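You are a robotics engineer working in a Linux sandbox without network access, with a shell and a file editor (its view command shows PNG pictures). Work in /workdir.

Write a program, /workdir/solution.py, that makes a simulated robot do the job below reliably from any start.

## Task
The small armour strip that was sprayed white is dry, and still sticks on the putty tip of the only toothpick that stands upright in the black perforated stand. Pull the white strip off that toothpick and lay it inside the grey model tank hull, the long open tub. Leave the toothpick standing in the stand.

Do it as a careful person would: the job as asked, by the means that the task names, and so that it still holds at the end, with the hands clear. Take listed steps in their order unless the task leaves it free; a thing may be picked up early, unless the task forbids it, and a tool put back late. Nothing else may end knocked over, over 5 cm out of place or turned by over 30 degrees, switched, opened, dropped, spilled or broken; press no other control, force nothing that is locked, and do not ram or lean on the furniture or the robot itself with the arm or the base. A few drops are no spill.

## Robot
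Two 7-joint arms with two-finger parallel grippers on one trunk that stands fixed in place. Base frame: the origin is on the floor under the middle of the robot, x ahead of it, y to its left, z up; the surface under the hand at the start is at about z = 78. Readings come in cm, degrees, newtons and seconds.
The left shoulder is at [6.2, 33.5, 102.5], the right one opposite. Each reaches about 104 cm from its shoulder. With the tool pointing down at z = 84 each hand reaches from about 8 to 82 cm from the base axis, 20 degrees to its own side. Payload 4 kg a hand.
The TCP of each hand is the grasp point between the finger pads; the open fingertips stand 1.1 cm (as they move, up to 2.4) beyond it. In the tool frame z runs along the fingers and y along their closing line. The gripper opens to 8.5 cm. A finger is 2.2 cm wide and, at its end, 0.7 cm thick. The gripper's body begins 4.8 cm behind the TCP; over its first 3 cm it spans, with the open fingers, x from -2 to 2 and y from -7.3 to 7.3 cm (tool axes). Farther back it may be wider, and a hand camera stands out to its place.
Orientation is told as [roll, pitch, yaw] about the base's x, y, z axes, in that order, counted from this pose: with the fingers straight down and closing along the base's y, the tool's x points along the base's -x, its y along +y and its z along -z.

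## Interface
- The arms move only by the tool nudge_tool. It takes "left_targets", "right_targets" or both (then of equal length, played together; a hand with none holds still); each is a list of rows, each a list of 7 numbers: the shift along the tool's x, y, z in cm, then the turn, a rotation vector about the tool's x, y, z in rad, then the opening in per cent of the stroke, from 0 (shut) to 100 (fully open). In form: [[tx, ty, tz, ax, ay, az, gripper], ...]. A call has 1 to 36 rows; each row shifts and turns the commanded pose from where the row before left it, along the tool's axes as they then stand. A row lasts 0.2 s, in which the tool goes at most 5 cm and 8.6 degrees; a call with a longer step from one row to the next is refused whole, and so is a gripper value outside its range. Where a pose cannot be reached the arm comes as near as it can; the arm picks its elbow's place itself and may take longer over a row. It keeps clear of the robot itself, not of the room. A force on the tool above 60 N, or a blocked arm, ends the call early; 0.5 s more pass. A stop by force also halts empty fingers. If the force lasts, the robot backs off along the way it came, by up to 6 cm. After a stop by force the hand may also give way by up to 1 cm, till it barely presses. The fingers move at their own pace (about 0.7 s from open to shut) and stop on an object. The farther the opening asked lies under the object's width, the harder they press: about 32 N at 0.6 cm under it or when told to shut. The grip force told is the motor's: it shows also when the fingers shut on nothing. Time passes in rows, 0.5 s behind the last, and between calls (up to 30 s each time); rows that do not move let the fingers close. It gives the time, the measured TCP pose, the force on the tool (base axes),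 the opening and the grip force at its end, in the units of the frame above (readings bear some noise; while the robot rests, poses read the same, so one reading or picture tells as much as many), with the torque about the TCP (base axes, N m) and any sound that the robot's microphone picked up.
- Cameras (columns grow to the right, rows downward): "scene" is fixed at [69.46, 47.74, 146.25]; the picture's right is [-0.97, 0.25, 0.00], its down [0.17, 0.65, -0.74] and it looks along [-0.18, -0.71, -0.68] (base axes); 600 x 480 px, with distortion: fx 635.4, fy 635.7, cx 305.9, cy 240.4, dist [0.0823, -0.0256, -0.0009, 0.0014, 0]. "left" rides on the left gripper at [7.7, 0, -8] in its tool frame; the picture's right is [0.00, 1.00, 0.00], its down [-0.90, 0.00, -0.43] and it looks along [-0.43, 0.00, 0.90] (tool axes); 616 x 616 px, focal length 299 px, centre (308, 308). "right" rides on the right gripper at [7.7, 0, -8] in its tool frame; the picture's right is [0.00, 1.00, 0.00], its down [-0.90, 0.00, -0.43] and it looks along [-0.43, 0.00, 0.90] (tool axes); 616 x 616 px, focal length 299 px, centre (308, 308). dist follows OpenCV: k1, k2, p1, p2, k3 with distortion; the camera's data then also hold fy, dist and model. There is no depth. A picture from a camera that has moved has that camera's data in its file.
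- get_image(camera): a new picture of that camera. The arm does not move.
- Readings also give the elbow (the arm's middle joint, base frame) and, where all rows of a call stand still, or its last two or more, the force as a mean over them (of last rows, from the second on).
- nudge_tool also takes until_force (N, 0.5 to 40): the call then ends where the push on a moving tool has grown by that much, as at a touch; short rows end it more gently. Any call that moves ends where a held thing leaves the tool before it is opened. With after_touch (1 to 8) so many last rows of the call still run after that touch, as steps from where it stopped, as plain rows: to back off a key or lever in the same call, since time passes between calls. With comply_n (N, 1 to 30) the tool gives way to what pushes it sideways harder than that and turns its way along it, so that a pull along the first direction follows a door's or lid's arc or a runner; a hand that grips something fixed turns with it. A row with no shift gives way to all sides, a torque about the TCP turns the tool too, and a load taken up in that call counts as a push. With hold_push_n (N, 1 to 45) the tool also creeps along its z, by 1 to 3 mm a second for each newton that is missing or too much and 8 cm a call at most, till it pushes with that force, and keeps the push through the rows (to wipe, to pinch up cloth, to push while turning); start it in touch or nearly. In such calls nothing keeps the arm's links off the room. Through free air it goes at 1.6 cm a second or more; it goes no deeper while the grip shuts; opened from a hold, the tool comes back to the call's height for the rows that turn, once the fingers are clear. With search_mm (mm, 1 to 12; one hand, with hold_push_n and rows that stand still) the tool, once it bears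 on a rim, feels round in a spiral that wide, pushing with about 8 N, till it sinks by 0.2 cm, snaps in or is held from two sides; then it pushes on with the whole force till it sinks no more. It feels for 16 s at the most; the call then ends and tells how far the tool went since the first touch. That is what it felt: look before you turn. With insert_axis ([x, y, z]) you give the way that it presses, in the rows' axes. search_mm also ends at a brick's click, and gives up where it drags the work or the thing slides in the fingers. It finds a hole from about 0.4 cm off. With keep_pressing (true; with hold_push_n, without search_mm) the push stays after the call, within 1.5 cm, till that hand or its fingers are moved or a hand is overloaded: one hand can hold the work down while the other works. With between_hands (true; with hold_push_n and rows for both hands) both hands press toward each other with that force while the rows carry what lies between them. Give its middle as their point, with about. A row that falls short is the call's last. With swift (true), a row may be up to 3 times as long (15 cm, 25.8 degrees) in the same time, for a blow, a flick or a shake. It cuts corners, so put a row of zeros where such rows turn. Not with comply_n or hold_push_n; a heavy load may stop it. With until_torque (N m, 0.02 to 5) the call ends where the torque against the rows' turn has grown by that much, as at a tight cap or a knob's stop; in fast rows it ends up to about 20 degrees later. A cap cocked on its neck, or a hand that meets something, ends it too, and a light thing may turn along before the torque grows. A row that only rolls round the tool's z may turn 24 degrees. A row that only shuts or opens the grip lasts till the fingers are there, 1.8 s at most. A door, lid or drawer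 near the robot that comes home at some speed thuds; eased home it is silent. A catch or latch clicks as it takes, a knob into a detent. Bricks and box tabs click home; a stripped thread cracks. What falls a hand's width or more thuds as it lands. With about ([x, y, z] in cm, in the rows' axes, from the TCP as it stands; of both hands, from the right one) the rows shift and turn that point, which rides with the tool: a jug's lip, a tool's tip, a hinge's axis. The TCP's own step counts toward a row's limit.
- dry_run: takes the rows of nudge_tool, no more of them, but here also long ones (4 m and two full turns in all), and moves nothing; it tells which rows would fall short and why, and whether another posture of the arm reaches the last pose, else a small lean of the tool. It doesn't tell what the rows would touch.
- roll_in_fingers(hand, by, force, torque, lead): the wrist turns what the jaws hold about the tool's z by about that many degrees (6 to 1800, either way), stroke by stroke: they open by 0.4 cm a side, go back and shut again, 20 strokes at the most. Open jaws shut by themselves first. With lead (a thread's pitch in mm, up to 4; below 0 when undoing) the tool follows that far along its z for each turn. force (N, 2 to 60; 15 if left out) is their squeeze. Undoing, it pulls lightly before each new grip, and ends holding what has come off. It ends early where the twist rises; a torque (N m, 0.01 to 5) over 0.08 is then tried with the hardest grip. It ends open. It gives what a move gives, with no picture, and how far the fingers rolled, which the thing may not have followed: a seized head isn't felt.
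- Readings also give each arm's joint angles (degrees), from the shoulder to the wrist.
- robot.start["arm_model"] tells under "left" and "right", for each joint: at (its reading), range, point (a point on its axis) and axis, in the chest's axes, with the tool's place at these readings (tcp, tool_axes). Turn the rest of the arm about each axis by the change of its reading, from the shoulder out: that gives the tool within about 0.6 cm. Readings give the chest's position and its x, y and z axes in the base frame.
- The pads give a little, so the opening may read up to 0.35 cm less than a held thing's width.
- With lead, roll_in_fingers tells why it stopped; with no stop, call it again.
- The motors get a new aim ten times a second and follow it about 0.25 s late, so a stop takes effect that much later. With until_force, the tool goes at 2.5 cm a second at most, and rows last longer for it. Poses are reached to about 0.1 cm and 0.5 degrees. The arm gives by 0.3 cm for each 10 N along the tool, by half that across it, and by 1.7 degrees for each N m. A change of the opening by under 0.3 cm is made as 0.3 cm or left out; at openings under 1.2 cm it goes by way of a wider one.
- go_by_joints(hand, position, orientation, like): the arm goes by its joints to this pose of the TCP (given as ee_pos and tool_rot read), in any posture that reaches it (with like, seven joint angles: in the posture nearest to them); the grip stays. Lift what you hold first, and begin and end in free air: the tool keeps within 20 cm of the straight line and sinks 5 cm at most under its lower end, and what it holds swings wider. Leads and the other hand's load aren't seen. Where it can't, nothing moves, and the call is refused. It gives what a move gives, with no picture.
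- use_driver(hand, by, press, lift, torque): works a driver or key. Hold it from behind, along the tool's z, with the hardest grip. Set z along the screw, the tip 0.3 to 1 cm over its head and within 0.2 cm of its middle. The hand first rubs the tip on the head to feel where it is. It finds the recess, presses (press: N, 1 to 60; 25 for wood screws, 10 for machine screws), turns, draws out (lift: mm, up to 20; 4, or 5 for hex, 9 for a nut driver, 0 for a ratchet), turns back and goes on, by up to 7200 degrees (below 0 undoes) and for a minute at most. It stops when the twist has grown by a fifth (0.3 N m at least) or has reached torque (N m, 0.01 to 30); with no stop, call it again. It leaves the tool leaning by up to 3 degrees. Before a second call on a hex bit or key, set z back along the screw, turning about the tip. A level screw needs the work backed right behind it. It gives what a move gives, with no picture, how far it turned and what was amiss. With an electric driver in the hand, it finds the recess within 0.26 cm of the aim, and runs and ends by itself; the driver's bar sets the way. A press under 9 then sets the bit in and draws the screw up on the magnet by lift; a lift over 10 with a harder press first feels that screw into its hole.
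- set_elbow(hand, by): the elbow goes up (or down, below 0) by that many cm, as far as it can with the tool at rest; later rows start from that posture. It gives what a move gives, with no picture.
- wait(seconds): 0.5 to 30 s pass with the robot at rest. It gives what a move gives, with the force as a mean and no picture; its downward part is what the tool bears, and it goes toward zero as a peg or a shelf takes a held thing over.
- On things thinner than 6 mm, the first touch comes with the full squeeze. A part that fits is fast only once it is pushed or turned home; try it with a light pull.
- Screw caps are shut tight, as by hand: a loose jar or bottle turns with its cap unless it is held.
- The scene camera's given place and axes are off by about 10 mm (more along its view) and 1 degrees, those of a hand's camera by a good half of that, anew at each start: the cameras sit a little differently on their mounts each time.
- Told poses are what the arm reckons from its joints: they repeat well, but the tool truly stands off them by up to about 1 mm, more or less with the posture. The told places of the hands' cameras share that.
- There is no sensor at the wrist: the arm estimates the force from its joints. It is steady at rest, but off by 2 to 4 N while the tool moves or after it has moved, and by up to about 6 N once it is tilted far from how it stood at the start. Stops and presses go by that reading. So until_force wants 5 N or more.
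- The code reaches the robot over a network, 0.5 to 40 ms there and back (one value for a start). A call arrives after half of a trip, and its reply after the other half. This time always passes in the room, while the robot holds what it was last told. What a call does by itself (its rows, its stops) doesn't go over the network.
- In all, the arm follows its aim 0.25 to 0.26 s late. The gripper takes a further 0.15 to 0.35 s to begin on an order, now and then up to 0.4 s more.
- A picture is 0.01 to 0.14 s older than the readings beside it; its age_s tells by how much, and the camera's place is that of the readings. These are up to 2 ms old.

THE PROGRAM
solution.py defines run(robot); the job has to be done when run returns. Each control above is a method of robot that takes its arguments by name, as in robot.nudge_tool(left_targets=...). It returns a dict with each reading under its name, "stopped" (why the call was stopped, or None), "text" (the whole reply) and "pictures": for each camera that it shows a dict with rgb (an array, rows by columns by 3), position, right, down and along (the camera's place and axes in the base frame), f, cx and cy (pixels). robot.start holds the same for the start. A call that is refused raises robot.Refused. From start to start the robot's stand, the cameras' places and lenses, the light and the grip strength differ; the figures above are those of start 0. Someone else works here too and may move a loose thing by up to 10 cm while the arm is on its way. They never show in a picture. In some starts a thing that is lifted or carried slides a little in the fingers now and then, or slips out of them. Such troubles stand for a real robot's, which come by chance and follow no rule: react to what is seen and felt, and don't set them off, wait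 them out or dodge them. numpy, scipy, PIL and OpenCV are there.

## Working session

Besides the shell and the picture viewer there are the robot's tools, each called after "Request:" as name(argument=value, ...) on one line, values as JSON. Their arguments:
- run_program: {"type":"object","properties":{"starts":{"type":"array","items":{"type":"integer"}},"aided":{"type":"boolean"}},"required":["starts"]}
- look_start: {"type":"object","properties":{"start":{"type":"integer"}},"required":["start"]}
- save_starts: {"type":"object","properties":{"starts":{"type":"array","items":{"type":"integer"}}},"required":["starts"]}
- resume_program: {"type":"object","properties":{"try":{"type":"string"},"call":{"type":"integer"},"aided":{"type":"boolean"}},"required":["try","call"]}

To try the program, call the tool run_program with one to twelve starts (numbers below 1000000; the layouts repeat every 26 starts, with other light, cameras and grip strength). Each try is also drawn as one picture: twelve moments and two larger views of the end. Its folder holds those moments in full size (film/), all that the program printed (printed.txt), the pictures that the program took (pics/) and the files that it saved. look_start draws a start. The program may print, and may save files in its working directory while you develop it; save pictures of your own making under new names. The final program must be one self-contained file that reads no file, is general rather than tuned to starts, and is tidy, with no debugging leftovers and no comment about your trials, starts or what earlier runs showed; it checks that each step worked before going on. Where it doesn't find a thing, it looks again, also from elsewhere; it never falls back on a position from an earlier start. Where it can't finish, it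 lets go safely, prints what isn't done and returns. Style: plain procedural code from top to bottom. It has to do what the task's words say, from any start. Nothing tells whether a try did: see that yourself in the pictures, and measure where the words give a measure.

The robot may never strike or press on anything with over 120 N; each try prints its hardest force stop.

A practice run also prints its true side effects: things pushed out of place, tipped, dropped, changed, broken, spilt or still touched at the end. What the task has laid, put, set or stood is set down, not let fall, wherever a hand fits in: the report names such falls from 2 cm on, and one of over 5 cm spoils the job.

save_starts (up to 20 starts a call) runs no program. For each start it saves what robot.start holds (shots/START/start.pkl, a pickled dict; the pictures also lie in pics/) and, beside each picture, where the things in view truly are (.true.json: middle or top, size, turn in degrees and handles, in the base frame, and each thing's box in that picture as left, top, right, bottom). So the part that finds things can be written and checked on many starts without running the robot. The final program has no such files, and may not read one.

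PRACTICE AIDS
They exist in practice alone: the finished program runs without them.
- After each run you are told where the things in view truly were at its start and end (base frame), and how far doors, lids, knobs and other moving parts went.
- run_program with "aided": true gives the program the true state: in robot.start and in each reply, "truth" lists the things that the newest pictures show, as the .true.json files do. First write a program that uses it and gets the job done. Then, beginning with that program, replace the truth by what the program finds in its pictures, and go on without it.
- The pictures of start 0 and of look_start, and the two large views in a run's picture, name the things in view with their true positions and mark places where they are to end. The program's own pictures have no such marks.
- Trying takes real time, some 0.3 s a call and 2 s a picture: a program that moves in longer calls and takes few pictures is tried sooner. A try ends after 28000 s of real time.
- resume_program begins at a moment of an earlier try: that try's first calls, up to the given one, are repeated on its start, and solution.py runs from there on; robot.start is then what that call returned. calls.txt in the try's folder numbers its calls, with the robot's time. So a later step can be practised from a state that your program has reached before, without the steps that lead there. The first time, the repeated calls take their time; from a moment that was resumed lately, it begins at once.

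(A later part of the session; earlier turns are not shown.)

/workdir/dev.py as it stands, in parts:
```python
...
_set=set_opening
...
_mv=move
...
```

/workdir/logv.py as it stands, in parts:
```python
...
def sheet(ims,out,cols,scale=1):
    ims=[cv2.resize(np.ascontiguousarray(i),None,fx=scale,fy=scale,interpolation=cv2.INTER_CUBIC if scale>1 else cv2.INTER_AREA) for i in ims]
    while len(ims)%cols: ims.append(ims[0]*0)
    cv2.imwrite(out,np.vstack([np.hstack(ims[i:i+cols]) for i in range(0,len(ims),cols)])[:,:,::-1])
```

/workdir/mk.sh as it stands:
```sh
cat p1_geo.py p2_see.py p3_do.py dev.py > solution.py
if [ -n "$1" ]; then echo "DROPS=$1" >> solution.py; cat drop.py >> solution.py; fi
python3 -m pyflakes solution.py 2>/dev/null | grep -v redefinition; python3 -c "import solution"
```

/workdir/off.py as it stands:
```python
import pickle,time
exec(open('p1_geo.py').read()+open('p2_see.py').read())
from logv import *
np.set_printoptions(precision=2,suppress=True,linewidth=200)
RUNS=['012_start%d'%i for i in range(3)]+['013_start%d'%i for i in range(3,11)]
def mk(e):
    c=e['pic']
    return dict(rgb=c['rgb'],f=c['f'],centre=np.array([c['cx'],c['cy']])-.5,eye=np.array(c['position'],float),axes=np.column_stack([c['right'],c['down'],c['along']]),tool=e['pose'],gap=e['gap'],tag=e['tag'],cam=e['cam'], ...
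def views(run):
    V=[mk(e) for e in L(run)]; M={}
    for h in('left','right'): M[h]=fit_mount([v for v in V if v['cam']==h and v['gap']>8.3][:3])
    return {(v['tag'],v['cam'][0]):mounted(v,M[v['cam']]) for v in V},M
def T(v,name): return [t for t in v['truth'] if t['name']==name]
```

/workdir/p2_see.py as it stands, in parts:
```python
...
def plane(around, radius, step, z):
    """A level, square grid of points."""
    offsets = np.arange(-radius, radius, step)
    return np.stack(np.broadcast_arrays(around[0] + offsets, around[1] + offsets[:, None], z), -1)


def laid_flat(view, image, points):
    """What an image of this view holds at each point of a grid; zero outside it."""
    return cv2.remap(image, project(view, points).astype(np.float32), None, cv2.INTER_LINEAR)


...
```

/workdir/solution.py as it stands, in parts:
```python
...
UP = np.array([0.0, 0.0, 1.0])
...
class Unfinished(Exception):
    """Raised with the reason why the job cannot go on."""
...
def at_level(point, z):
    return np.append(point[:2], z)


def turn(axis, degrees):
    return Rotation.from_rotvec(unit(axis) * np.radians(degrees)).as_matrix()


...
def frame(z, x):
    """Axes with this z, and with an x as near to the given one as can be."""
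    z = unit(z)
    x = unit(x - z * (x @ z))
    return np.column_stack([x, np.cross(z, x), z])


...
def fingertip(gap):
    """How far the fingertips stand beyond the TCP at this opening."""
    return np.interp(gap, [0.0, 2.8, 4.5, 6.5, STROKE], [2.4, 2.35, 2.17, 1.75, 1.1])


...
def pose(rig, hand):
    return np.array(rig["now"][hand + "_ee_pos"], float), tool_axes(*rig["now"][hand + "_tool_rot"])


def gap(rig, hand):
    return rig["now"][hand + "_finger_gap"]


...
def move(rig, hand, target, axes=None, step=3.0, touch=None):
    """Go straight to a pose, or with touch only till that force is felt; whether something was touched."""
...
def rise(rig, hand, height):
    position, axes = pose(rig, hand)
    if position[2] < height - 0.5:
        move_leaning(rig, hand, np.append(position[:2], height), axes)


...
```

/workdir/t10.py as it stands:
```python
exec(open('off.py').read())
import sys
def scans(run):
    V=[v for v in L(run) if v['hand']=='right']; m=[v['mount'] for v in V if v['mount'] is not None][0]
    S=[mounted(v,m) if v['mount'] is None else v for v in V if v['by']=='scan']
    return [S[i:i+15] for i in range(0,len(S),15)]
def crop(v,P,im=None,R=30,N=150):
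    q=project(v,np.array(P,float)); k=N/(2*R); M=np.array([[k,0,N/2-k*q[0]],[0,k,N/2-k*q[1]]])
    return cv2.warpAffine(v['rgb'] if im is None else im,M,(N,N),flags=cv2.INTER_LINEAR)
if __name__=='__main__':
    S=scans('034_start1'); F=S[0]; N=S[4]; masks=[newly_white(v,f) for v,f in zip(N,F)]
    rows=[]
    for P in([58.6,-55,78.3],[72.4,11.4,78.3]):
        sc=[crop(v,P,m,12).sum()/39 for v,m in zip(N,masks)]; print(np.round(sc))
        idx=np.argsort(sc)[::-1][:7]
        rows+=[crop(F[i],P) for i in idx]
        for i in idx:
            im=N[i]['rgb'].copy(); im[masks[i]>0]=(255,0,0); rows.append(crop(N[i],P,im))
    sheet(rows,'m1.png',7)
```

Request:
run_program(starts=[2,3,6,7,9,10], aided=true)

```text
start 2: the program ran to its end; ended at 251 s after 177 calls; force stops 0; side effects: none; picture: runs/052_start2/film.png
truly, at the start (base frame, cm): toothpick with putty middle [69.5, -16.9, 81.3], turned -10.0 degrees; airbrush trigger middle [55.5, 0.4, 92.0], turned to -0.0 degrees (shut 0.0, open 22.0); airbrush middle [54.1, -0.5, 90.8], turned -134.0 degrees; airbrush needle stop middle [49.5, -5.5, 93.9], turned to 0.0 degrees (shut 0.0, open 270.0); braided air hose middle [52.3, -28.0, 79.9]; model stowage box middle [51.0, 25.0, 79.0], turned -80.0 degrees; airbrush cup lid middle [58.0, -17.5, 78.5], turned -90.0 degrees; toothpick with putty middle [59.9, 6.1, 78.3], turned 59.0 degrees; airbrush holder middle [52.7, -3.6, 85.2], turned -90.0 degrees; spray-out pot middle [68.0, -28.0, 82.3], turned -90.0 degrees; model tank hull middle [63.0, 17.4, 79.6], turned -90.0 degrees; small bent armour plate middle [62.4, 4.1, 78.5], turned 59.0 degrees; painted armour strip middle [68.4, -16.6, 84.3], turned -10.0 degrees; mixing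 cup middle [59.0, 28.5, 80.0], turned -90.0 degrees; long side armour plate middle [50.3, 31.9, 78.2], turned -84.0 degrees; pressure knob middle [59.5, -58.0, 91.6], turned to 150.0 degrees (shut 0.0, open 300.0)
truly, at the end (base frame, cm): toothpick with putty middle [69.5, -16.9, 81.3], turned -11.0 degrees; airbrush trigger middle [55.5, 0.4, 92.0], turned to -0.0 degrees (shut 0.0, open 22.0); airbrush middle [54.1, -0.5, 90.8], turned -134.0 degrees; paint jar cap middle [67.0, 29.5, 82.6], turned -98.0 degrees; model tank hull middle [63.0, 17.4, 79.6], turned -90.0 degrees; airbrush needle stop middle [49.5, -5.5, 93.9], turned to 0.0 degrees (shut 0.0, open 270.0); small bent armour plate middle [62.4, 4.1, 78.5], turned 59.0 degrees; toothpick with putty middle [59.9, 6.1, 78.3], turned 59.0 degrees; paint jar middle [67.0, 29.5, 80.5], turned -98.0 degrees; mixing cup middle [59.0, 28.5, 80.0], turned -90.0 degrees; paint jar cap middle [68.2, 35.3, 82.6], turned -86.0 degrees; toothpick middle [83.7, 17.6, 78.6], turned -4.0 degrees; toothpick middle [84.2, 17.5, 78.6], turned -4.0 degrees; toothpick middle [84.7, 17.5, 78.6], turned -4.0 degrees; toothpick middle [85.2, 17.5, 78.6], turned -4.0 degrees; toothpick tray middle [85.0, 17.5, 78.6], turned -94.0 degrees
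truly, parts that move: airbrush trigger turns from 0 (shut) to 22 (open) degrees: -0 at the start, -0 to -0 on the way, -0 at the end; airbrush needle stop turns from 0 (shut) to 270 (open) degrees: 0 at the start, 0 to 0 on the way, 0 at the end; pressure knob turns from 0 (shut) to 300 (open) degrees: 150 at the start, 150 to 150 on the way, 150 at the end; compressor switch turns from -12 (shut) to 12 (open) degrees: 12 at the start, 12 to 12 on the way, 12 at the end; shaker cup slides from 0 (shut) to 4 (open) mm: -0 at the start, -0 to -0 on the way, -0 at the end; turntable platter turns from 0 (shut) to 360 (open) degrees: 0 at the start, 0 to 0 on the way, 0 at the end; extractor switch turns from -12 (shut) to 12 (open) degrees: -12 at the start, -12 to -12 on the way, -12 at the end
r 2.76 17.4; l 0.21 24.8; DROP [70. -2. 86.]; 
t 154 [68.9 -6.5 78.2] 4 2.5; true []; grip lean [0. 0.] dz 0.14 True; r 2.73 17.0; SLIP [69. -6. 85.]; 
t 238 [67.8 -6.7 79.5] 90 1.1; true []; Not done: the strip isn't laid in the hull; it fell to [68. -7. 79.], where the hand can't get at it.

start 3: the program ran to its end; ended at 244 s after 167 calls; force stops 0; side effects: none; picture: runs/052_start3/film.png
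truly, at the start (base frame, cm): toothpick with putty middle [74.5, -21.9, 81.3], turned -10.0 degrees; airbrush needle stop middle [54.5, -10.5, 93.9], turned to 0.0 degrees (shut 0.0, open 270.0); airbrush trigger middle [60.5, -4.6, 92.0], turned to -0.0 degrees (shut 0.0, open 22.0); airbrush middle [59.1, -5.5, 90.8], turned -134.0 degrees; model stowage box middle [56.0, 20.0, 79.0], turned -80.0 degrees; airbrush holder middle [57.7, -8.5, 85.2], turned -90.0 degrees; braided air hose middle [57.3, -33.0, 79.9]; toothpick with putty middle [64.9, 1.1, 78.3], turned 59.0 degrees; long side armour plate middle [55.3, 26.9, 78.2], turned -84.0 degrees; model tank hull middle [68.0, 12.4, 79.6], turned -90.0 degrees; mixing cup middle [64.0, 23.5, 80.0], turned -90.0 degrees; small bent armour plate middle [67.4, -0.9, 78.5], turned 59.0 degrees; airbrush cup lid middle [63.0, -22.5, 78.5], turned -90.0 degrees; mixing cup middle [63.0, 29.5, 80.0], turned -90.0 degrees; paint jar cap middle [72.0, 24.5, 82.6], turned -98.0 degrees; painted armour strip middle [73.5, -21.6, 84.3], turned -10.0 degrees
truly, at the end (base frame, cm): toothpick with putty middle [72.8, -20.4, 81.3], turned -29.0 degrees; airbrush trigger middle [60.5, -4.6, 92.0], turned to -0.0 degrees (shut 0.0, open 22.0); airbrush middle [59.1, -5.5, 90.8], turned -134.0 degrees; paint jar cap middle [72.0, 24.5, 82.6], turned -98.0 degrees; model tank hull middle [68.0, 12.4, 79.6], turned -90.0 degrees; mixing cup middle [64.0, 23.5, 80.0], turned -90.0 degrees; paint jar middle [72.0, 24.5, 80.5], turned -98.0 degrees; paint jar cap middle [73.2, 30.3, 82.6], turned -86.0 degrees; model stowage box middle [56.0, 20.0, 79.0], turned -80.0 degrees; airbrush needle stop middle [54.5, -10.5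, 93.9], turned to 0.0 degrees (shut 0.0, open 270.0); toothpick with putty middle [64.9, 1.1, 78.3], turned 59.0 degrees; mixing cup middle [63.0, 29.5, 80.0], turned -90.0 degrees; paint jar middle [73.2, 30.3, 80.5], turned -86.0 degrees; small bent armour plate middle [67.4, -0.9, 78.5], turned 59.0 degrees; paint jar cap middle [72.0, 36.1, 82.6], turned -74.0 degrees; long side armour plate middle [55.3, 26.9, 78.2], turned -84.0 degrees
truly, parts that move: airbrush needle stop turns from 0 (shut) to 270 (open) degrees: 0 at the start, 0 to 0 on the way, 0 at the end; airbrush trigger turns from 0 (shut) to 22 (open) degrees: -0 at the start, -0 to -0 on the way, -0 at the end; pressure knob turns from 0 (shut) to 300 (open) degrees: 150 at the start, 150 to 150 on the way, 150 at the end; shaker cup slides from 0 (shut) to 4 (open) mm: -0 at the start, -0 to -0 on the way, -0 at the end; turntable platter turns from 0 (shut) to 360 (open) degrees: 0 at the start, 0 to 0 on the way, 0 at the end; extractor switch turns from -12 (shut) to 12 (open) degrees: -12 at the start, -12 to -12 on the way, -12 at the end
r 2.77 17.2; l 0.2 19.2; DROP [ 73. -18.  88.]; 
t 154 [ 74.  -20.5  79.3] 43 2.9; true []; by [-3.4  2.1]; push lean [-3. 30.] dz 0.02 True; 
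t 220 [62.9 -4.4 78.2] 136 2.8; true []; Not done: the strip isn't laid in the hull; it fell to [63. -4. 78.], where the hand can't get at it.

start 6: the program ran to its end; ended at 279 s after 199 calls; force stops 0; side effects: none; picture: runs/052_start6/film.png
truly, at the start (base frame, cm): toothpick with putty middle [74.5, -21.9, 81.3], turned -10.0 degrees; model stowage box middle [56.0, 20.0, 79.0], turned -80.0 degrees; airbrush trigger middle [60.5, -4.7, 92.0], turned to -0.0 degrees (shut 0.0, open 22.0); long side armour plate middle [55.3, 26.9, 78.2], turned -84.0 degrees; airbrush middle [59.1, -5.5, 90.8], turned -134.0 degrees; mixing cup middle [64.0, 23.5, 80.0], turned -90.0 degrees; airbrush needle stop middle [54.5, -10.5, 93.9], turned to 0.0 degrees (shut 0.0, open 270.0); mixing cup middle [63.0, 29.5, 80.0], turned -90.0 degrees; paint jar cap middle [72.0, 24.5, 82.6], turned -98.0 degrees; model tank hull middle [68.0, 12.4, 79.6], turned -90.0 degrees; short side armour plate middle [56.3, 34.7, 78.2], turned -98.0 degrees; paint jar middle [72.0, 24.5, 80.5], turned -98.0 degrees; mixing cup middle [64.5, 35.5, 80.0], turned -90.0 degrees; braided air hose middle [57.3, -33.0, 79.9]; paint jar cap middle [73.2, 30.3, 82.6], turned -86.0 degrees; toothpick with putty middle [64.9, 1.1, 78.3], turned 59.0 degrees
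truly, at the end (base frame, cm): toothpick with putty middle [74.5, -21.9, 81.3], turned -12.0 degrees; painted armour strip middle [66.7, 10.3, 78.5], turned -90.0 degrees; model tank hull middle [68.0, 12.4, 79.6], turned -90.0 degrees; airbrush trigger middle [60.5, -4.7, 92.0], turned to -0.0 degrees (shut 0.0, open 22.0); airbrush middle [59.1, -5.5, 90.8], turned -134.0 degrees; toothpick with putty middle [64.9, 1.1, 78.3], turned 59.0 degrees; small bent armour plate middle [67.4, -0.9, 78.5], turned 59.0 degrees; paint jar cap middle [72.0, 24.5, 82.6], turned -98.0 degrees; mixing cup middle [64.0, 23.5, 80.0], turned -90.0 degrees; model stowage box middle [56.0, 20.0, 79.0], turned -80.0 degrees; paint jar middle [72.0, 24.5, 80.5], turned -98.0 degrees; paint jar cap middle [73.2, 30.3, 82.6], turned -86.0 degrees; mixing cup middle [63.0, 29.5, 80.0], turned -90.0 degrees; airbrush needle stop middle [54.5, -10.5, 93.9], turned to 0.0 degrees (shut 0.0, open 270.0); paint jar middle [73.2, 30.3, 80.5], turned -86.0 degrees; long side armour plate middle [55.3, 26.9, 78.2], turned -84.0 degrees
truly, parts that move: airbrush trigger turns from 0 (shut) to 22 (open) degrees: -0 at the start, -0 to -0 on the way, -0 at the end; airbrush needle stop turns from 0 (shut) to 270 (open) degrees: 0 at the start, 0 to 0 on the way, 0 at the end; pressure knob turns from 0 (shut) to 300 (open) degrees: 150 at the start, 150 to 150 on the way, 150 at the end; shaker cup slides from 0 (shut) to 4 (open) mm: -0 at the start, -0 to -0 on the way, -0 at the end; compressor switch turns from -12 (shut) to 12 (open) degrees: 12 at the start, 12 to 12 on the way, 12 at the end; turntable platter turns from 0 (shut) to 360 (open) degrees: 0 at the start, 0 to 0 on the way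, 0 at the end; extractor switch turns from -12 (shut) to 12 (open) degrees: -12 at the start, -12 to -12 on the way, -12 at the end
r 2.76 18.2; l 0.2 18.9; DROP [76. -2. 85.]; 
t 154 [73.9 -5.5 78.2] 51 2.9; true []; grip lean [16.  0.] dz 0.14 True; r 2.76 19.7; DROP [72.  4. 85.]; 
t 238 [72.4  3.6 78.2] 74 2.8; true [([72.3, 3.5, 78.5], 74.0)]; grip lean [16.  0.] dz 0.13 True; r 2.76 18.5; route [69 10 85] [68 11 85]; YYThe strip lies in the hull.

start 7: the program ran to its end; ended at 408 s after 288 calls; force stops 0; side effects: none; picture: runs/052_start7/film.png
truly, at the start (base frame, cm): toothpick with putty middle [74.5, -16.9, 81.3], turned -10.0 degrees; airbrush needle stop middle [54.5, -5.5, 93.9], turned to 0.0 degrees (shut 0.0, open 270.0); airbrush trigger middle [60.5, 0.3, 92.0], turned to -0.0 degrees (shut 0.0, open 22.0); airbrush middle [59.1, -0.5, 90.8], turned -134.0 degrees; model stowage box middle [56.0, 25.0, 79.0], turned -80.0 degrees; airbrush holder middle [57.7, -3.6, 85.2], turned -90.0 degrees; braided air hose middle [57.3, -28.0, 79.9]; toothpick with putty middle [64.9, 6.1, 78.3], turned 59.0 degrees; long side armour plate middle [55.3, 31.9, 78.2], turned -84.0 degrees; small bent armour plate middle [67.4, 4.1, 78.5], turned 59.0 degrees; model tank hull middle [68.0, 17.4, 79.6], turned -90.0 degrees; mixing cup middle [64.0, 28.5, 80.0], turned -90.0 degrees; airbrush cup lid middle [63.0, -17.5, 78.5], turned -90.0 degrees; mixing cup middle [63.0, 34.5, 80.0], turned -90.0 degrees; paint jar cap middle [72.0, 29.5, 82.6], turned -98.0 degrees; painted armour strip middle [73.4, -16.6, 84.3], turned -10.0 degrees
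truly, at the end (base frame, cm): toothpick with putty middle [74.4, -16.9, 81.3], turned -10.0 degrees; painted armour strip middle [68.3, 15.2, 78.5], turned -72.0 degrees; model tank hull middle [68.1, 17.4, 79.6], turned -90.0 degrees; airbrush trigger middle [60.5, 0.3, 92.0], turned to -0.0 degrees (shut 0.0, open 22.0); airbrush middle [59.1, -0.5, 90.8], turned -134.0 degrees; toothpick with putty middle [64.9, 6.1, 78.3], turned 59.0 degrees; small bent armour plate middle [67.4, 4.1, 78.5], turned 59.0 degrees; paint jar cap middle [72.0, 29.5, 82.6], turned -98.0 degrees; mixing cup middle [64.0, 28.5, 80.0], turned -90.0 degrees; model stowage box middle [56.0, 25.0, 79.0], turned -80.0 degrees; paint jar middle [72.0, 29.5, 80.5], turned -98.0 degrees; airbrush needle stop middle [54.5, -5.5, 93.9], turned to 0.0 degrees (shut 0.0, open 270.0); mixing cup middle [63.0, 34.5, 80.0], turned -90.0 degrees; paint jar cap middle [73.2, 35.3, 82.6], turned -86.0 degrees; airbrush holder middle [57.7, -3.6, 85.2], turned -90.0 degrees; long side armour plate middle [55.3, 31.9, 78.2], turned -84.0 degrees
truly, parts that move: airbrush needle stop turns from 0 (shut) to 270 (open) degrees: 0 at the start, 0 to 0 on the way, 0 at the end; airbrush trigger turns from 0 (shut) to 22 (open) degrees: -0 at the start, -0 to -0 on the way, -0 at the end; pressure knob turns from 0 (shut) to 300 (open) degrees: 150 at the start, 150 to 150 on the way, 150 at the end; shaker cup slides from 0 (shut) to 4 (open) mm: -0 at the start, -0 to -0 on the way, -0 at the end; turntable platter turns from 0 (shut) to 360 (open) degrees: 0 at the start, 0 to 0 on the way, 0 at the end; extractor switch turns from -12 (shut) to 12 (open) degrees: -12 at the start, -12 to -12 on the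 way, -12 at the end; compressor switch turns from -12 (shut) to 12 (open) degrees: 12 at the start, 12 to 12 on the way, 12 at the end
r 2.75 18.8; l 0.2 18.5; DROP [74. -8. 87.]; 
t 152 [72.4 -5.  78.2] 56 2.9; true [([72.4, -5.2, 78.2], 58.0)]; by [-3.3  2.2]; push lean [ 8. -0.] dz 0.08 True; 
t 215 [70.4 -3.6 78.2] 53 2.9; true [([70.3, -3.7, 78.2], 52.0)]; grip lean [4. 0.] dz 0.08 True; r 2.75 19.9; DROP [70. -3. 85.]; 
t 297 [68.5 -2.9 78.2] 14 2.7; true [([68.7, -3.4, 78.2], 0.0)]; grip lean [0. 0.] dz 0.11 True; r 2.49 0.3; r 2.16 0.1; 
t 363 [69.4 -3.9 78.2] 44 2.6; true [([69.2, -3.7, 78.2], 58.0)]; grip lean [0. 0.] dz 0.08 True; r 2.64 18.9; route [77  3 85] [68 16 85]; YYThe strip lies in the hull.

start 9: the program ran to its end; ended at 453 s after 327 calls; force stops 0; side effects: none; picture: runs/052_start9/film.png
truly, at the start (base frame, cm): toothpick with putty middle [74.5, -21.9, 81.3], turned -10.0 degrees; airbrush needle stop middle [54.5, -10.5, 93.9], turned to 0.0 degrees (shut 0.0, open 270.0); airbrush trigger middle [60.5, -4.7, 92.0], turned to -0.0 degrees (shut 0.0, open 22.0); airbrush middle [59.1, -5.5, 90.8], turned -134.0 degrees; model stowage box middle [56.0, 20.0, 79.0], turned -80.0 degrees; braided air hose middle [57.3, -33.0, 79.9]; long side armour plate middle [55.3, 26.9, 78.2], turned -84.0 degrees; mixing cup middle [64.0, 23.5, 80.0], turned -90.0 degrees; mixing cup middle [63.0, 29.5, 80.0], turned -90.0 degrees; model tank hull middle [68.0, 12.4, 79.6], turned -90.0 degrees; short side armour plate middle [56.3, 34.7, 78.2], turned -98.0 degrees; airbrush cup lid middle [63.0, -22.5, 78.5], turned -90.0 degrees; toothpick with putty middle [64.9, 1.1, 78.3], turned 59.0 degrees; paint jar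 cap middle [72.0, 24.5, 82.6], turned -98.0 degrees; airbrush holder middle [57.7, -8.6, 85.2], turned -90.0 degrees; small bent armour plate middle [67.4, -0.9, 78.5], turned 59.0 degrees
truly, at the end (base frame, cm): toothpick with putty middle [75.6, -19.8, 81.3], turned -31.0 degrees; model tank hull middle [68.0, 12.4, 79.6], turned -90.0 degrees; painted armour strip middle [68.6, 10.5, 78.5], turned 90.0 degrees; airbrush trigger middle [60.5, -4.7, 92.0], turned to -0.0 degrees (shut 0.0, open 22.0); airbrush middle [59.1, -5.5, 90.8], turned -134.0 degrees; toothpick with putty middle [64.9, 1.1, 78.3], turned 59.0 degrees; small bent armour plate middle [67.4, -0.9, 78.5], turned 59.0 degrees; paint jar cap middle [72.0, 24.5, 82.6], turned -98.0 degrees; mixing cup middle [64.0, 23.5, 80.0], turned -90.0 degrees; model stowage box middle [56.0, 20.0, 79.0], turned -80.0 degrees; paint jar middle [72.0, 24.5, 80.5], turned -98.0 degrees; paint jar cap middle [73.2, 30.3, 82.6], turned -86.0 degrees; mixing cup middle [63.0, 29.5, 80.0], turned -90.0 degrees; airbrush needle stop middle [54.5, -10.5, 93.9], turned to 0.0 degrees (shut 0.0, open 270.0); paint jar middle [73.2, 30.3, 80.5], turned -86.0 degrees; long side armour plate middle [55.3, 26.9, 78.2], turned -84.0 degrees
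truly, parts that move: airbrush needle stop turns from 0 (shut) to 270 (open) degrees: 0 at the start, 0 to 0 on the way, 0 at the end; airbrush trigger turns from 0 (shut) to 22 (open) degrees: -0 at the start, -0 to -0 on the way, -0 at the end; pressure knob turns from 0 (shut) to 300 (open) degrees: 150 at the start, 150 to 150 on the way, 150 at the end; shaker cup slides from 0 (shut) to 4 (open) mm: -0 at the start, -0 to -0 on the way, -0 at the end; turntable platter turns from 0 (shut) to 360 (open) degrees: 0 at the start, 0 to 0 on the way, 0 at the end; extractor switch turns from -12 (shut) to 12 (open) degrees: -12 at the start, -12 to -12 on the way, -12 at the end
r 2.75 18.7; l 0.19 19.1; DROP [ 74. -14.  87.]; 
t 150 [ 71.8 -20.2  79.3] 142 3.0; true []; by [-0.5  4. ]; push lean [ 8. 15.] dz 0.09 True; 
t 214 [ 71.5 -16.7  79.4] 147 3.0; true []; grip lean [0. 0.] dz 4.56 False; 
t 266 [ 71.5 -16.8  79.3] 147 3.0; true []; by [1.3 3.8]; push lean [0. 0.] dz 0.19 True; 
t 330 [ 72.2 -13.7  79.6] 162 3.0; true []; grip lean [0. 0.] dz -0.06 True; r 2.73 19.0; SLIP [73. -9. 85.]; 
t 409 [ 72.7 -11.8  79.4] 153 3.0; true []; grip lean [0. 2.] dz 0.16 True; r 2.67 18.6; route [76 -4 85] [68 11 85]; YYThe strip lies in the hull.

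start 10: the program ran to its end; ended at 295 s after 210 calls; force stops 0; side effects: none; picture: runs/052_start10/film.png
truly, at the start (base frame, cm): toothpick with putty middle [74.5, -16.9, 81.3], turned -10.0 degrees; airbrush needle stop middle [54.5, -5.5, 93.9], turned to 0.0 degrees (shut 0.0, open 270.0); airbrush trigger middle [60.5, 0.3, 92.0], turned to -0.0 degrees (shut 0.0, open 22.0); airbrush middle [59.1, -0.5, 90.8], turned -134.0 degrees; braided air hose middle [57.3, -28.0, 79.9]; airbrush cup lid middle [63.0, -17.5, 78.5], turned -90.0 degrees; model stowage box middle [56.0, 25.0, 79.0], turned -80.0 degrees; spray-out pot middle [73.0, -28.0, 82.3], turned -90.0 degrees; painted armour strip middle [73.4, -16.6, 84.3], turned -10.0 degrees; pressure knob middle [64.5, -58.0, 91.6], turned to 150.0 degrees (shut 0.0, open 300.0); long side armour plate middle [55.3, 31.9, 78.2], turned -84.0 degrees; airbrush holder middle [57.7, -3.6, 85.2], turned -90.0 degrees; toothpick with putty middle [64.9, 6.1, 78.3], turned 59.0 degrees; mixing cup middle [64.0, 28.5, 80.0], turned -90.0 degrees; model tank hull middle [68.0, 17.4, 79.6], turned -90.0 degrees; plastic test spoon middle [73.3, -39.9, 78.4], turned 2.0 degrees
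truly, at the end (base frame, cm): toothpick with putty middle [74.6, -16.7, 81.3], turned -5.0 degrees; airbrush trigger middle [60.5, 0.3, 92.0], turned to -0.0 degrees (shut 0.0, open 22.0); airbrush middle [59.1, -0.5, 90.8], turned -134.0 degrees; airbrush needle stop middle [54.5, -5.5, 93.9], turned to 0.0 degrees (shut 0.0, open 270.0); model tank hull middle [68.0, 17.4, 79.6], turned -90.0 degrees; paint jar cap middle [72.0, 29.5, 82.6], turned -98.0 degrees; toothpick with putty middle [64.9, 6.1, 78.3], turned 59.0 degrees; small bent armour plate middle [67.4, 4.1, 78.5], turned 59.0 degrees; mixing cup middle [64.0, 28.5, 80.0], turned -90.0 degrees; paint jar middle [72.0, 29.5, 80.5], turned -98.0 degrees; model stowage box middle [56.0, 25.0, 79.0], turned -80.0 degrees; paint jar cap middle [73.2, 35.3, 82.6], turned -86.0 degrees; mixing cup middle [63.0, 34.5, 80.0], turned -90.0 degrees; paint jar middle [73.2, 35.3, 80.5], turned -86.0 degrees; airbrush holder middle [57.7, -3.6, 85.2], turned -90.0 degrees; toothpick middle [88.7, 17.6, 78.6], turned -4.0 degrees
truly, parts that move: airbrush needle stop turns from 0 (shut) to 270 (open) degrees: 0 at the start, 0 to 0 on the way, 0 at the end; airbrush trigger turns from 0 (shut) to 22 (open) degrees: -0 at the start, -0 to -0 on the way, -0 at the end; pressure knob turns from 0 (shut) to 300 (open) degrees: 150 at the start, 150 to 150 on the way, 150 at the end; shaker cup slides from 0 (shut) to 4 (open) mm: -0 at the start, -0 to -0 on the way, -0 at the end; turntable platter turns from 0 (shut) to 360 (open) degrees: 0 at the start, 0 to 0 on the way, 0 at the end; extractor switch turns from -12 (shut) to 12 (open) degrees: -12 at the start, -12 to -12 on the way, -12 at the end
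r 2.77 18.5; l 0.22 27.4; DROP [74. -8. 87.]; 
t 157 [ 69.2 -11.9  79.4] 17 2.8; true []; by [ 2.1 -3.4]; push lean [0. 0.] dz 1.11 False; 
t 216 [ 69.2 -11.9  79.4] 18 2.9; true []; by [ 1.2 -3.8]; push lean [0. 0.] dz 0.08 True; 
t 282 [ 69.4 -19.9  79.3] 177 2.8; true []; Not done: the strip isn't laid in the hull; it fell to [ 69. -20.  79.], where the hand can't get at it.
```

```bash
cd /workdir && diff v5/p2_see.py p2_see.py; diff v5/p3_do.py p3_do.py; cat p1_geo.py p2_see.py p3_do.py > solution.py; ls runs/052_start3; grep -n "" runs/052_start3/calls.txt | sed -n 108,135p | cut -c1-220
```

```text
290c290
<             votes *= np.linalg.norm(points - spot, axis=2) > 2.0
---
>             votes *= np.linalg.norm((points - spot)[..., :2], axis=2) > 2.0
601c601
<     pushes = (pushing_poses(start, end, obstacles) for gain, start, end in options if gain > -0.3)
---
>     pushes = (pushing_poses(start, end, obstacles) for gain, start, end in options if gain > 0)
calls.txt
film
film.png
log.pkl
pics
printed.txt
solution.py
108:108 145.2 s nudge_tool
109:109 145.2 s get_image
110:110 146.9 s nudge_tool
111:111 147.0 s get_image
112:112 148.5 s nudge_tool
113:113 148.5 s get_image
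114:114 150.2 s nudge_tool
115:115 150.2 s get_image
116:116 151.8 s nudge_tool
117:117 151.8 s get_image
118:118 153.5 s nudge_tool
119:119 153.5 s get_image
120:120 158.4 s get_image
121:121 166.7 s nudge_tool
122:122 168.6 s nudge_tool
123:123 172.8 s nudge_tool
124:124 176.2 s nudge_tool
125:125 178.8 s nudge_tool
126:126 182.3 s nudge_tool
127:127 184.9 s nudge_tool
128:128 185.8 s nudge_tool
129:129 186.9 s nudge_tool
130:130 188.1 s nudge_tool
131:131 189.4 s nudge_tool
132:132 190.7 s nudge_tool
133:133 192.7 s nudge_tool
134:134 194.6 s nudge_tool
135:135 197.3 s nudge_tool
```

View /workdir/runs/052_start3/film.png

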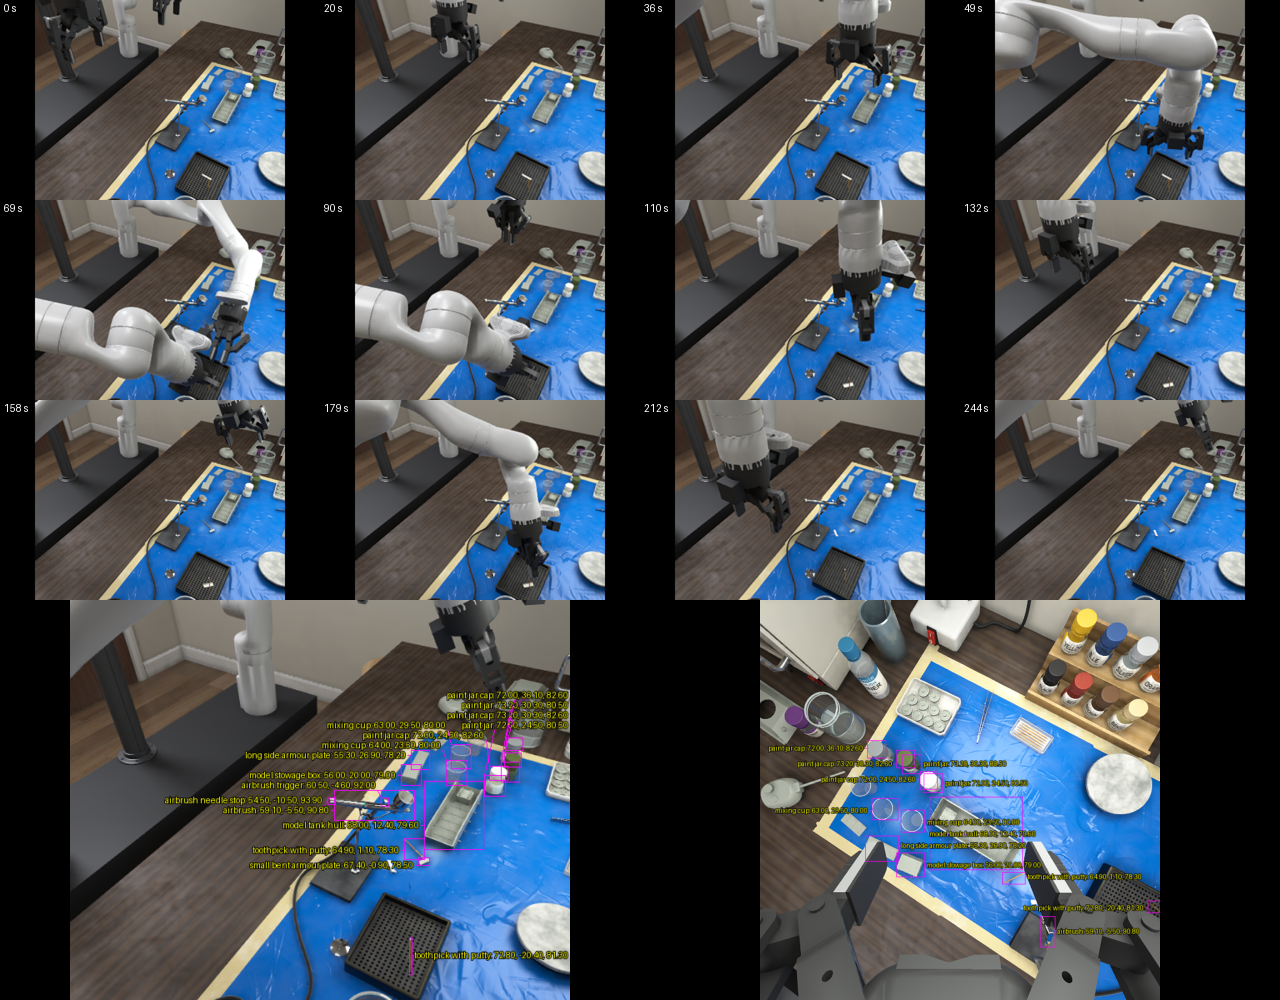

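```bash
cd /workdir && cat > t32.py <<'EOF'
exec(open('t10.py').read().split("if __name__")[0])
rows=[]
for run,k,P in (('052_start2',2,[67.8,-6.7,79.0]),('052_start10',1,[69.2,-11.9,79.4]),('052_start10',3,[69.4,-19.9,79.4])):
    N=scans(run)[k]; P=np.array(P)
    idx=np.argsort([np.linalg.norm(v['eye']-P) for v in N])[:5]
    g=plane(P,5,0.05,P[2])
    for i in idx:
        im=laid_flat(N[i],N[i]['rgb'],g).copy(); rows.append(im[::-1])
sheet(rows,'m1.png',5)
EOF
python3 t32.py; grep -o "[A-Za-z]* *SLIP \[[^]]*\]" runs/*/printed.txt | cut -c6-; echo; cat exp_grip.py | head -40
```

```text
034_start2/printed.txt: SLIP [ 68.   2. 102.]
034_start2/printed.txt: SLIP [ 52. -26. 102.]
034_start2/printed.txt: SLIP [ 53. -12.  95.]
034_start2/printed.txt: SLIP [63. 13. 86.]
036_start2/printed.txt: SLIP [70. -0. 86.]
036_start9/printed.txt: SLIP [75. -6. 86.]
036_start9/printed.txt: SLIP [76. -6. 85.]
036_start9/printed.txt: SLIP [71. -8. 85.]
037_start0/printed.txt: SLIP [78.  7. 85.]
040_start3/printed.txt: SLIP [ 70.  -9. 102.]
040_start3/printed.txt: SLIP [ 65. -10.  85.]
040_start7/printed.txt: SLIP [72. -3. 98.]
042_start6/printed.txt: SLIP [78. -5. 87.]
042_start6/printed.txt: SLIP [75. -8. 85.]
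042_start6/printed.txt: SLIP [69. 10. 85.]
042_start6/printed.txt: SLIP [68. 11. 85.]
042_start9/printed.txt: SLIP [68. 10. 83.]
044_start5/printed.txt: SLIP [68. -2. 85.]
044_start9/printed.txt: SLIP [75. -6. 85.]
044_start9/printed.txt: SLIP [ 75.  -8. 102.]
045_start25/printed.txt: SLIP [71.  4. 85.]
045_start29/printed.txt: SLIP [68. 10. 81.]
051_start0/printed.txt: SLIP [72. -0. 85.]
051_start8/printed.txt: SLIP [64. -3. 85.]
052_start2/printed.txt: SLIP [69. -6. 85.]
052_start9/printed.txt: SLIP [73. -9. 85.]

def truth(rig):
    for cam in('right','scene'):
        T=[t for t in rig['robot'].get_image(camera=cam)['truth'] if 'strip' in t['name']]
        if T: return np.array(T[0]['centre'],float),turn(UP,T[0]['yaw'])[:,0]
HOME=np.array([58.5,10,78.1])
def put(rig):
    a=frame(-UP,np.array([1.,0,0])); move(rig,'right',HOME+5*UP,a); move(rig,'right',HOME+2*UP,a,step=0.4,touch=6)
    move(rig,'right',pose(rig,'right')[0]+0.1*UP); _set(rig,'right',3.9); move(rig,'right',HOME+8*UP,a)
def trial(rig,lean,shift,press,tilt=0,home=False,op=3.9):
    c,ax=truth(rig); side=np.cross(ax,UP); side*=np.sign(side[0]); fl=at_level(c,78.1)
    axes=frame(-UP,side)@Rotation.from_euler('XY',(tilt,lean),degrees=True).as_matrix()
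    s=-shift*np.sign(axes[2,0]); e=s*axes[2,0]+1.1*abs(axes[2,0])+1.75*abs(axes[2,1])
    p=fl+e*UP-axes@(s,0,fingertip(op)); rig['opening']['right']=op
    _mv(rig,'right',p-3*axes[:,2],axes); _mv(rig,'right',p-0.5*axes[:,2],axes); _mv(rig,'right',p+1.2*axes[:,2],axes,step=0.3,touch=6)
    d=pose(rig,'right')[0]-p
    if press: _mv(rig,'right',pose(rig,'right')[0]-press*UP)
    _set(rig,'right',SQUEEZED); g,f=gap(rig,'right'),rig['now']['right_grasp_force']; q=pose(rig,'right')[0]; ok=False
    try:
        _mv(rig,'right',q+2*UP); ok=holds_strip(rig); g2=gap(rig,'right')
        if ok and (home or np.linalg.norm(fl-HOME)>1.2 or abs(ax[0])>0.4): put(rig)
        else: _mv(rig,'right',q+0.1*UP); _set(rig,'right',op); _mv(rig,'right',p-5*axes[:,2])
    except Slipped: g2='SLIP'; _set(rig,'right',op); _mv(rig,'right',p-5*axes[:,2])
    if not home: print(f"{lean}/{shift}/{press}/{tilt} {'A' if c[2]<78.35 else 'L'} dz{d[2]:.2f} {g} {f:.0f} {g2 if ok or g2=='SLIP' else 'MISS'}",end='; ')
    return ok
def carry(rig,obstacles):
    rise(rig,'right',102); move(rig,'right',at_level(HOME,102),frame(-UP,np.array([1.,0,0]))); put(rig)
    for press in(0,0.15):
      for lean in(0,12,20,28):
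        print()
        for shift in((0,0) if lean==0 else (0.4,0.7,0.9,0.4,0.7)):
            c,ax=truth(rig)
            if np.linalg.norm(c-HOME)>3.5: print('lost',c); raise Unfinished('x')
            if np.linalg.norm(c-HOME)>1.3 or abs(ax[0])>0.4: trial(rig,0,0,0,home=True)
            trial(rig,lean,shift,press)
    raise Unfinished('end')
```

View /workdir/m1.png

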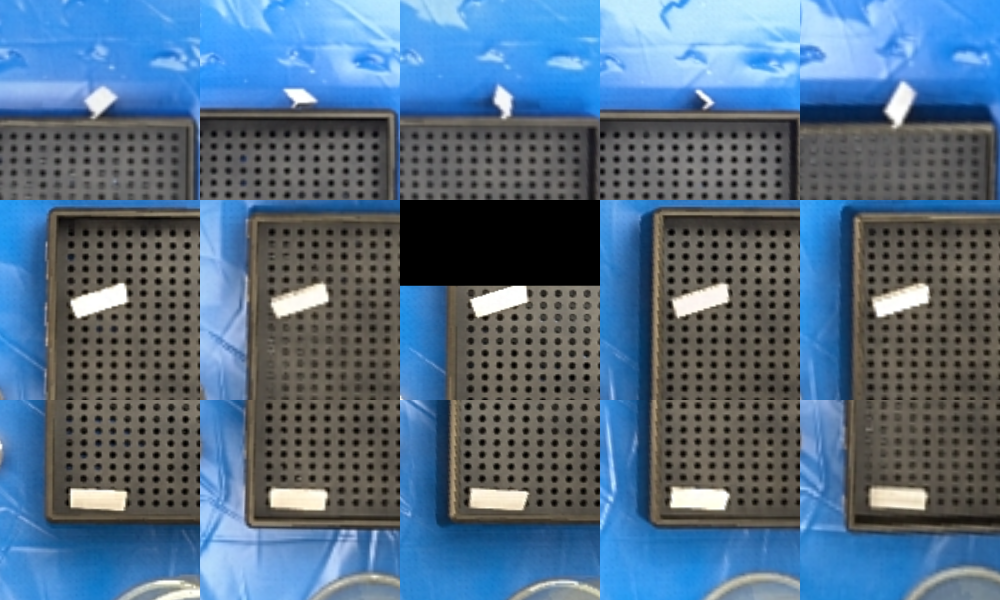

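```bash
cd /workdir && ls runs | tr '\n' ' ' | cut -c1-1800; echo; grep -l -i -E "widthwise|by its sides|crosswise|long sides" runs/*/solution.py *.py v*/*.py 2>/dev/null | head; for r in 018 019 020 021 022 023 024 025 026 031 033 035; do for f in runs/${r}_*/printed.txt; do echo "== $f"; head -c 500 $f; echo; done; done 2>/dev/null | cut -c1-260 | head -70
```

```text
003_start0 004_start0 005_start0 006_start0 007_start0 008_start0 009_start0 010_start0 011_start0 012_start0 012_start1 012_start2 013_start10 013_start3 013_start4 013_start5 013_start6 013_start7 013_start8 013_start9 014_start0 014_start1 014_start2 015_start6 015_start9 016_start11 016_start12 016_start13 016_start14 016_start15 016_start16 016_start17 016_start9 017_start17 018_start17 019_start17 020_start17 021_start17 022_start17 023_start17 024_start17 025_start11 025_start17 025_start6 025_start9 026_start1 026_start11 026_start17 026_start6 026_start9 027_start11 027_start9 028_start0 029_start0 030_start0 031_start0 032_start0 033_start0 034_start1 034_start2 035_start0 035_start1 035_start5 036_start11 036_start17 036_start2 036_start6 036_start9 037_start0 037_start4 038_start4 039_start4 040_start3 040_start7 041_start0 042_start11 042_start17 042_start2 042_start6 042_start9 043_start3 043_start4 043_start9 044_start5 044_start7 044_start9 045_start18 045_start19 045_start20 045_start21 045_start22 045_start23 045_start24 045_start25 045_start26 045_start27 045_start28 045_start29 046_start21 047_start21 048_start21 049_start23 050_start1 050_start23 051_start0 051_start1 051_start3 051_start4 051_start5 051_start8 052_start10 052_start2 052_start3 052_start6 052_start7 052_start9 

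== runs/018_start17/printed.txt
72.0 [67.09 -8.22 91.94] 2.49 0.0 [('painted armour strip', array([-18.59,   3.92,   9.94]), 125.0, 40)] stopped in row 4 (right hand): the held thing left the tool; the commanded pose is now the measured one

== runs/019_start17/printed.txt
70.7 [ 67.38 -17.24  91.99] 2.73 16.5 [('painted armour strip', array([-0.24, -0.08,  1.68]), -102.0, 23)] None
71.6 [ 66.37 -15.24  91.98] 2.73 16.3 [('painted armour strip', array([-0.23, -0.08,  1.67]), -102.0, 23)] None
72.5 [ 65.38 -13.24  91.95] 2.73 16.5 [('painted armour strip', array([-0.23, -0.08,  1.64]), -102.0, 23)] None
73.3 [ 64.29 -11.27  91.96] 2.73 16.5 [('painted armour strip', array([-0.24, -0.11,  1.65]), -102.0, 23)] None
74.2 [63.31 -9.27 91.97] 2.73 16.0 [('painted armour
== runs/020_start17/printed.txt
0 70.7 [ 67.31 -17.27  91.94] 2.73 16.5 [-0.26 -0.11  1.63] [([67.4, -17.1, 90.3], -102.0, 22)] None
14 85.1 [ 67.34 -11.32  91.89] 2.23 0.0 [-20.47   0.55   8.34] [([49.1, -11.4, 79.4], -174.0, 49)] stopped in row 1 (right hand): the held thing left the tool; the commanded pose is now the measured one

== runs/021_start17/printed.txt
slipped early

== runs/022_start17/printed.txt
[41.6, -22.0, 78.1] -103.0 40
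gap 0.0 x axis [0.22 0.97 0.  ]
slipped [ 41.6  -22.04  85.88]
[41.9, -22.0, 78.1] -103.0 40
gap 0.0 x axis [0.22 0.97 0.  ]
0 109.5 [ 41.96 -21.97  87.52] 0.2 0.1 [-0.09  6.08  9.34] [([47.9, -23.4, 78.2], -104.0, 118)] None
1 111.0 [ 41.38 -26.44  87.33] 0.2 0.0 [4.39 5.68 9.14] [([47.9, -23.4, 78.2], -104.0, 118)] None
2 112.5 [ 40.68 -30.87  87.21] 0.2 0.0 [8.87 5.4  9.02] [([47.9, -23.4, 78.2], -104.0, 118)] None
3 113.2 [ 39.9  -35.35  86.9 ] 0.2 0.0 [13.39  5
== runs/023_start17/printed.txt
0 67.4 [ 67.32 -17.26  91.96] 2.75 [ 0.06 -0.04  1.81] [([67.8, -16.3, 90.5], -10.0, 12)] x [-0.01  0.85  0.52] z [ 0.28  0.5  -0.82] None
1 68.5 [68.75 -8.41 92.02] 2.73 [-0.22 -0.01  1.59] [([69.2, -7.8, 90.6], -19.0, 8)] x [-0.01  0.86  0.52] z [ 0.29  0.5  -0.82] None
7 76.4 [70.01 -0.5  92.  ] 2.49 [-19.23  -3.34   2.16] [([67.8, -15.4, 79.4], -51.0, 118)] x [-0.02  0.85  0.52] z [ 0.29  0.5  -0.82] stopped in row 3 (right hand): the held thing left the tool; the commanded pose is now the m
== runs/024_start17/printed.txt
r gap 2.75 1.1 ; l gap 0.2 24.0 pop; 
LOST 69.0 [ 67.23 -17.31 102.03] found 72.6 [ 69.5 -15.4  79.3] [-0.13 -0.96  0.24] 2.75; touch 81.52; r gap 2.75 2.2 ; touch 81.01; nnYThe strip lies in the hull.

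== runs/025_start11/printed.txt
force 17.5
0 66.0 [ 67.18 -17.29  88.72] 2.76 17.5 [0.03 0.06 1.92] [([67.8, -16.3, 87.2], -10.0, 12)] x [-0.01  0.85  0.53] False
2 71.0 [67.18 -1.2  90.  ] 2.84 2.0 [-1.75 -0.07 11.75] [([65.8, -0.9, 78.2], -97.0, 118)] x [ 1.   -0.    0.03] True

== runs/025_start17/printed.txt
force 16.7
0 66.3 [ 67.22 -17.2   88.66] 2.75 16.7 [-0.03 -0.06  1.86] [([67.7, -16.3, 87.1], -10.0, 13)] x [-0.01  0.86  0.51] False
6 75.9 [67.31  0.51 89.94] 2.61 0.0 [-17.09   3.99   9.76] [([50.8, -3.1, 79.1], 64.0, 40)] x [ 1.   -0.01  0.06] True

== runs/025_start6/printed.txt
force 17.9
0 66.9 [ 72.34 -22.1   88.61] 2.76 17.9 [ 0.02 -0.04  1.73] [([72.8, -21.2, 87.2], -10.0, 13)] x [-0.    0.85  0.53] False
1 68.3 [ 72.32 -14.12  89.65] 2.59 0.0 [-5.3  -3.88  8.  ] [([70.9, -14.0, 79.4], 18.0, 40)] x [-0.    0.85  0.53] True

== runs/025_start9/printed.txt
force 17.3
0 66.8 [ 72.31 -22.12  88.67] 2.75 17.3 [ 0.01 -0.02  1.8 ] [([72.8, -21.2, 87.2], -10.0, 12)] x [0.03 0.85 0.53] False
14 87.9 [72.32 -4.08 90.01] 3.59 0.1 [ 7.69  3.07 12.76] [([81.6, -6.5, 78.2], -127.0, 40)] x [ 0.99 -0.01  0.13] True

== runs/026_start1/printed.txt
force 18.7 2.75
0 69.4 [ 72.24 -17.21  88.61] 2.67 0.1 [-6.01 -4.38  6.08] [([70.0, -18.8, 79.4], -153.0, 40)] x [-0.02  0.86  0.51] False
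nil 2.67

== runs/026_start11/printed.txt
force 18.7 2.76
0 68.6 [ 67.23 -17.32  88.66] 2.68 0.0 [-4.57 -2.06  7.43] [([67.3, -17.2, 79.7], 150.0, 147)] x [0.01 0.85 0.52] False
nil 2.68

== runs/026_start17/printed.txt
force 18.0 2.75
0 68.8 [ 67.39 -17.17  88.61] 2.64 0.1 [-1.25  0.56 10.28] [([70.9, -13.2, 79.7], -93.0, 147)] x [-0.01  0.86  0.52] False
nil 2.64

== runs/026_start6/printed.txt
```

```bash
cd /workdir && cat > exp_wide.py <<'EOF'

def truth(rig):
    for cam in('right','scene'):
        T=[t for t in rig['robot'].get_image(camera=cam)['truth'] if 'strip' in t['name']]
        if T: return np.array(T[0]['centre'],float),turn(UP,T[0]['yaw'])[:,0]
    raise Unfinished('unseen')
HOME=np.array([58.5,10,78.1])
def put(rig):
    a=frame(-UP,np.array([1.,0,0])); move(rig,'right',HOME+5*UP,a); move(rig,'right',HOME+2*UP,a,step=0.4,touch=6)
    move(rig,'right',pose(rig,'right')[0]+0.1*UP); _set(rig,'right',3.9); move(rig,'right',HOME+8*UP,a)
def trial(rig,ask,skew=0,tilt=0,shift=0,op=2.4):
    c,ax=truth(rig); ax=ax*np.sign(ax[0]+ax[1]); fl=at_level(c,78.1)
    axes=frame(-UP,ax)@Rotation.from_euler('ZX',(skew,tilt),degrees=True).as_matrix()
    p=fl-axes@(shift,0,fingertip(op)); rig['opening']['right']=op
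    _mv(rig,'right',p-3*axes[:,2],axes); _mv(rig,'right',p-0.7*axes[:,2],axes); _mv(rig,'right',p+1.2*axes[:,2],axes,step=0.3,touch=6)
    d=pose(rig,'right')[0]-p
    _set(rig,'right',ask); g,f=gap(rig,'right'),rig['now']['right_grasp_force']; q=pose(rig,'right')[0]
    try:
        _mv(rig,'right',q+2*UP,step=1.0); _mv(rig,'right',q+2*UP+[0,5,0]); _mv(rig,'right',q+2*UP); g2=(gap(rig,'right'),rig['now']['right_grasp_force'])
        _mv(rig,'right',q+0.1*UP,step=0.5); _set(rig,'right',op); _mv(rig,'right',p-5*axes[:,2])
    except Slipped: g2='SLIP'; _set(rig,'right',op); _mv(rig,'right',p-5*axes[:,2])
    print(f"\n{ask}/{skew}/{tilt}/{shift} {'A' if c[2]<78.35 else 'L'} {c[:2]} dz{d[2]:.2f} {g} {f:.0f} {g2}",end='; ')
def carry(rig):
    rise(rig,'right',102); move(rig,'right',at_level(HOME,102),frame(-UP,np.array([1.,0,0]))); put(rig)
    for a in((0.8,),(0.8,),(0.8,10),(0.8,-10),(0.8,0,0,0.8),(0.8,0,2),(0.8,0,-2),(0.5,),(0.5,10),(0.0,),(0.0,)):
        c,ax=truth(rig)
        if np.linalg.norm(c-HOME)>3.5: print('lost',c); break
        trial(rig,*a)
    raise Unfinished('end')
EOF
bash mk.sh; cat exp_wide.py >> solution.py; python3 -c "import solution"
```

```text
(no output)
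```

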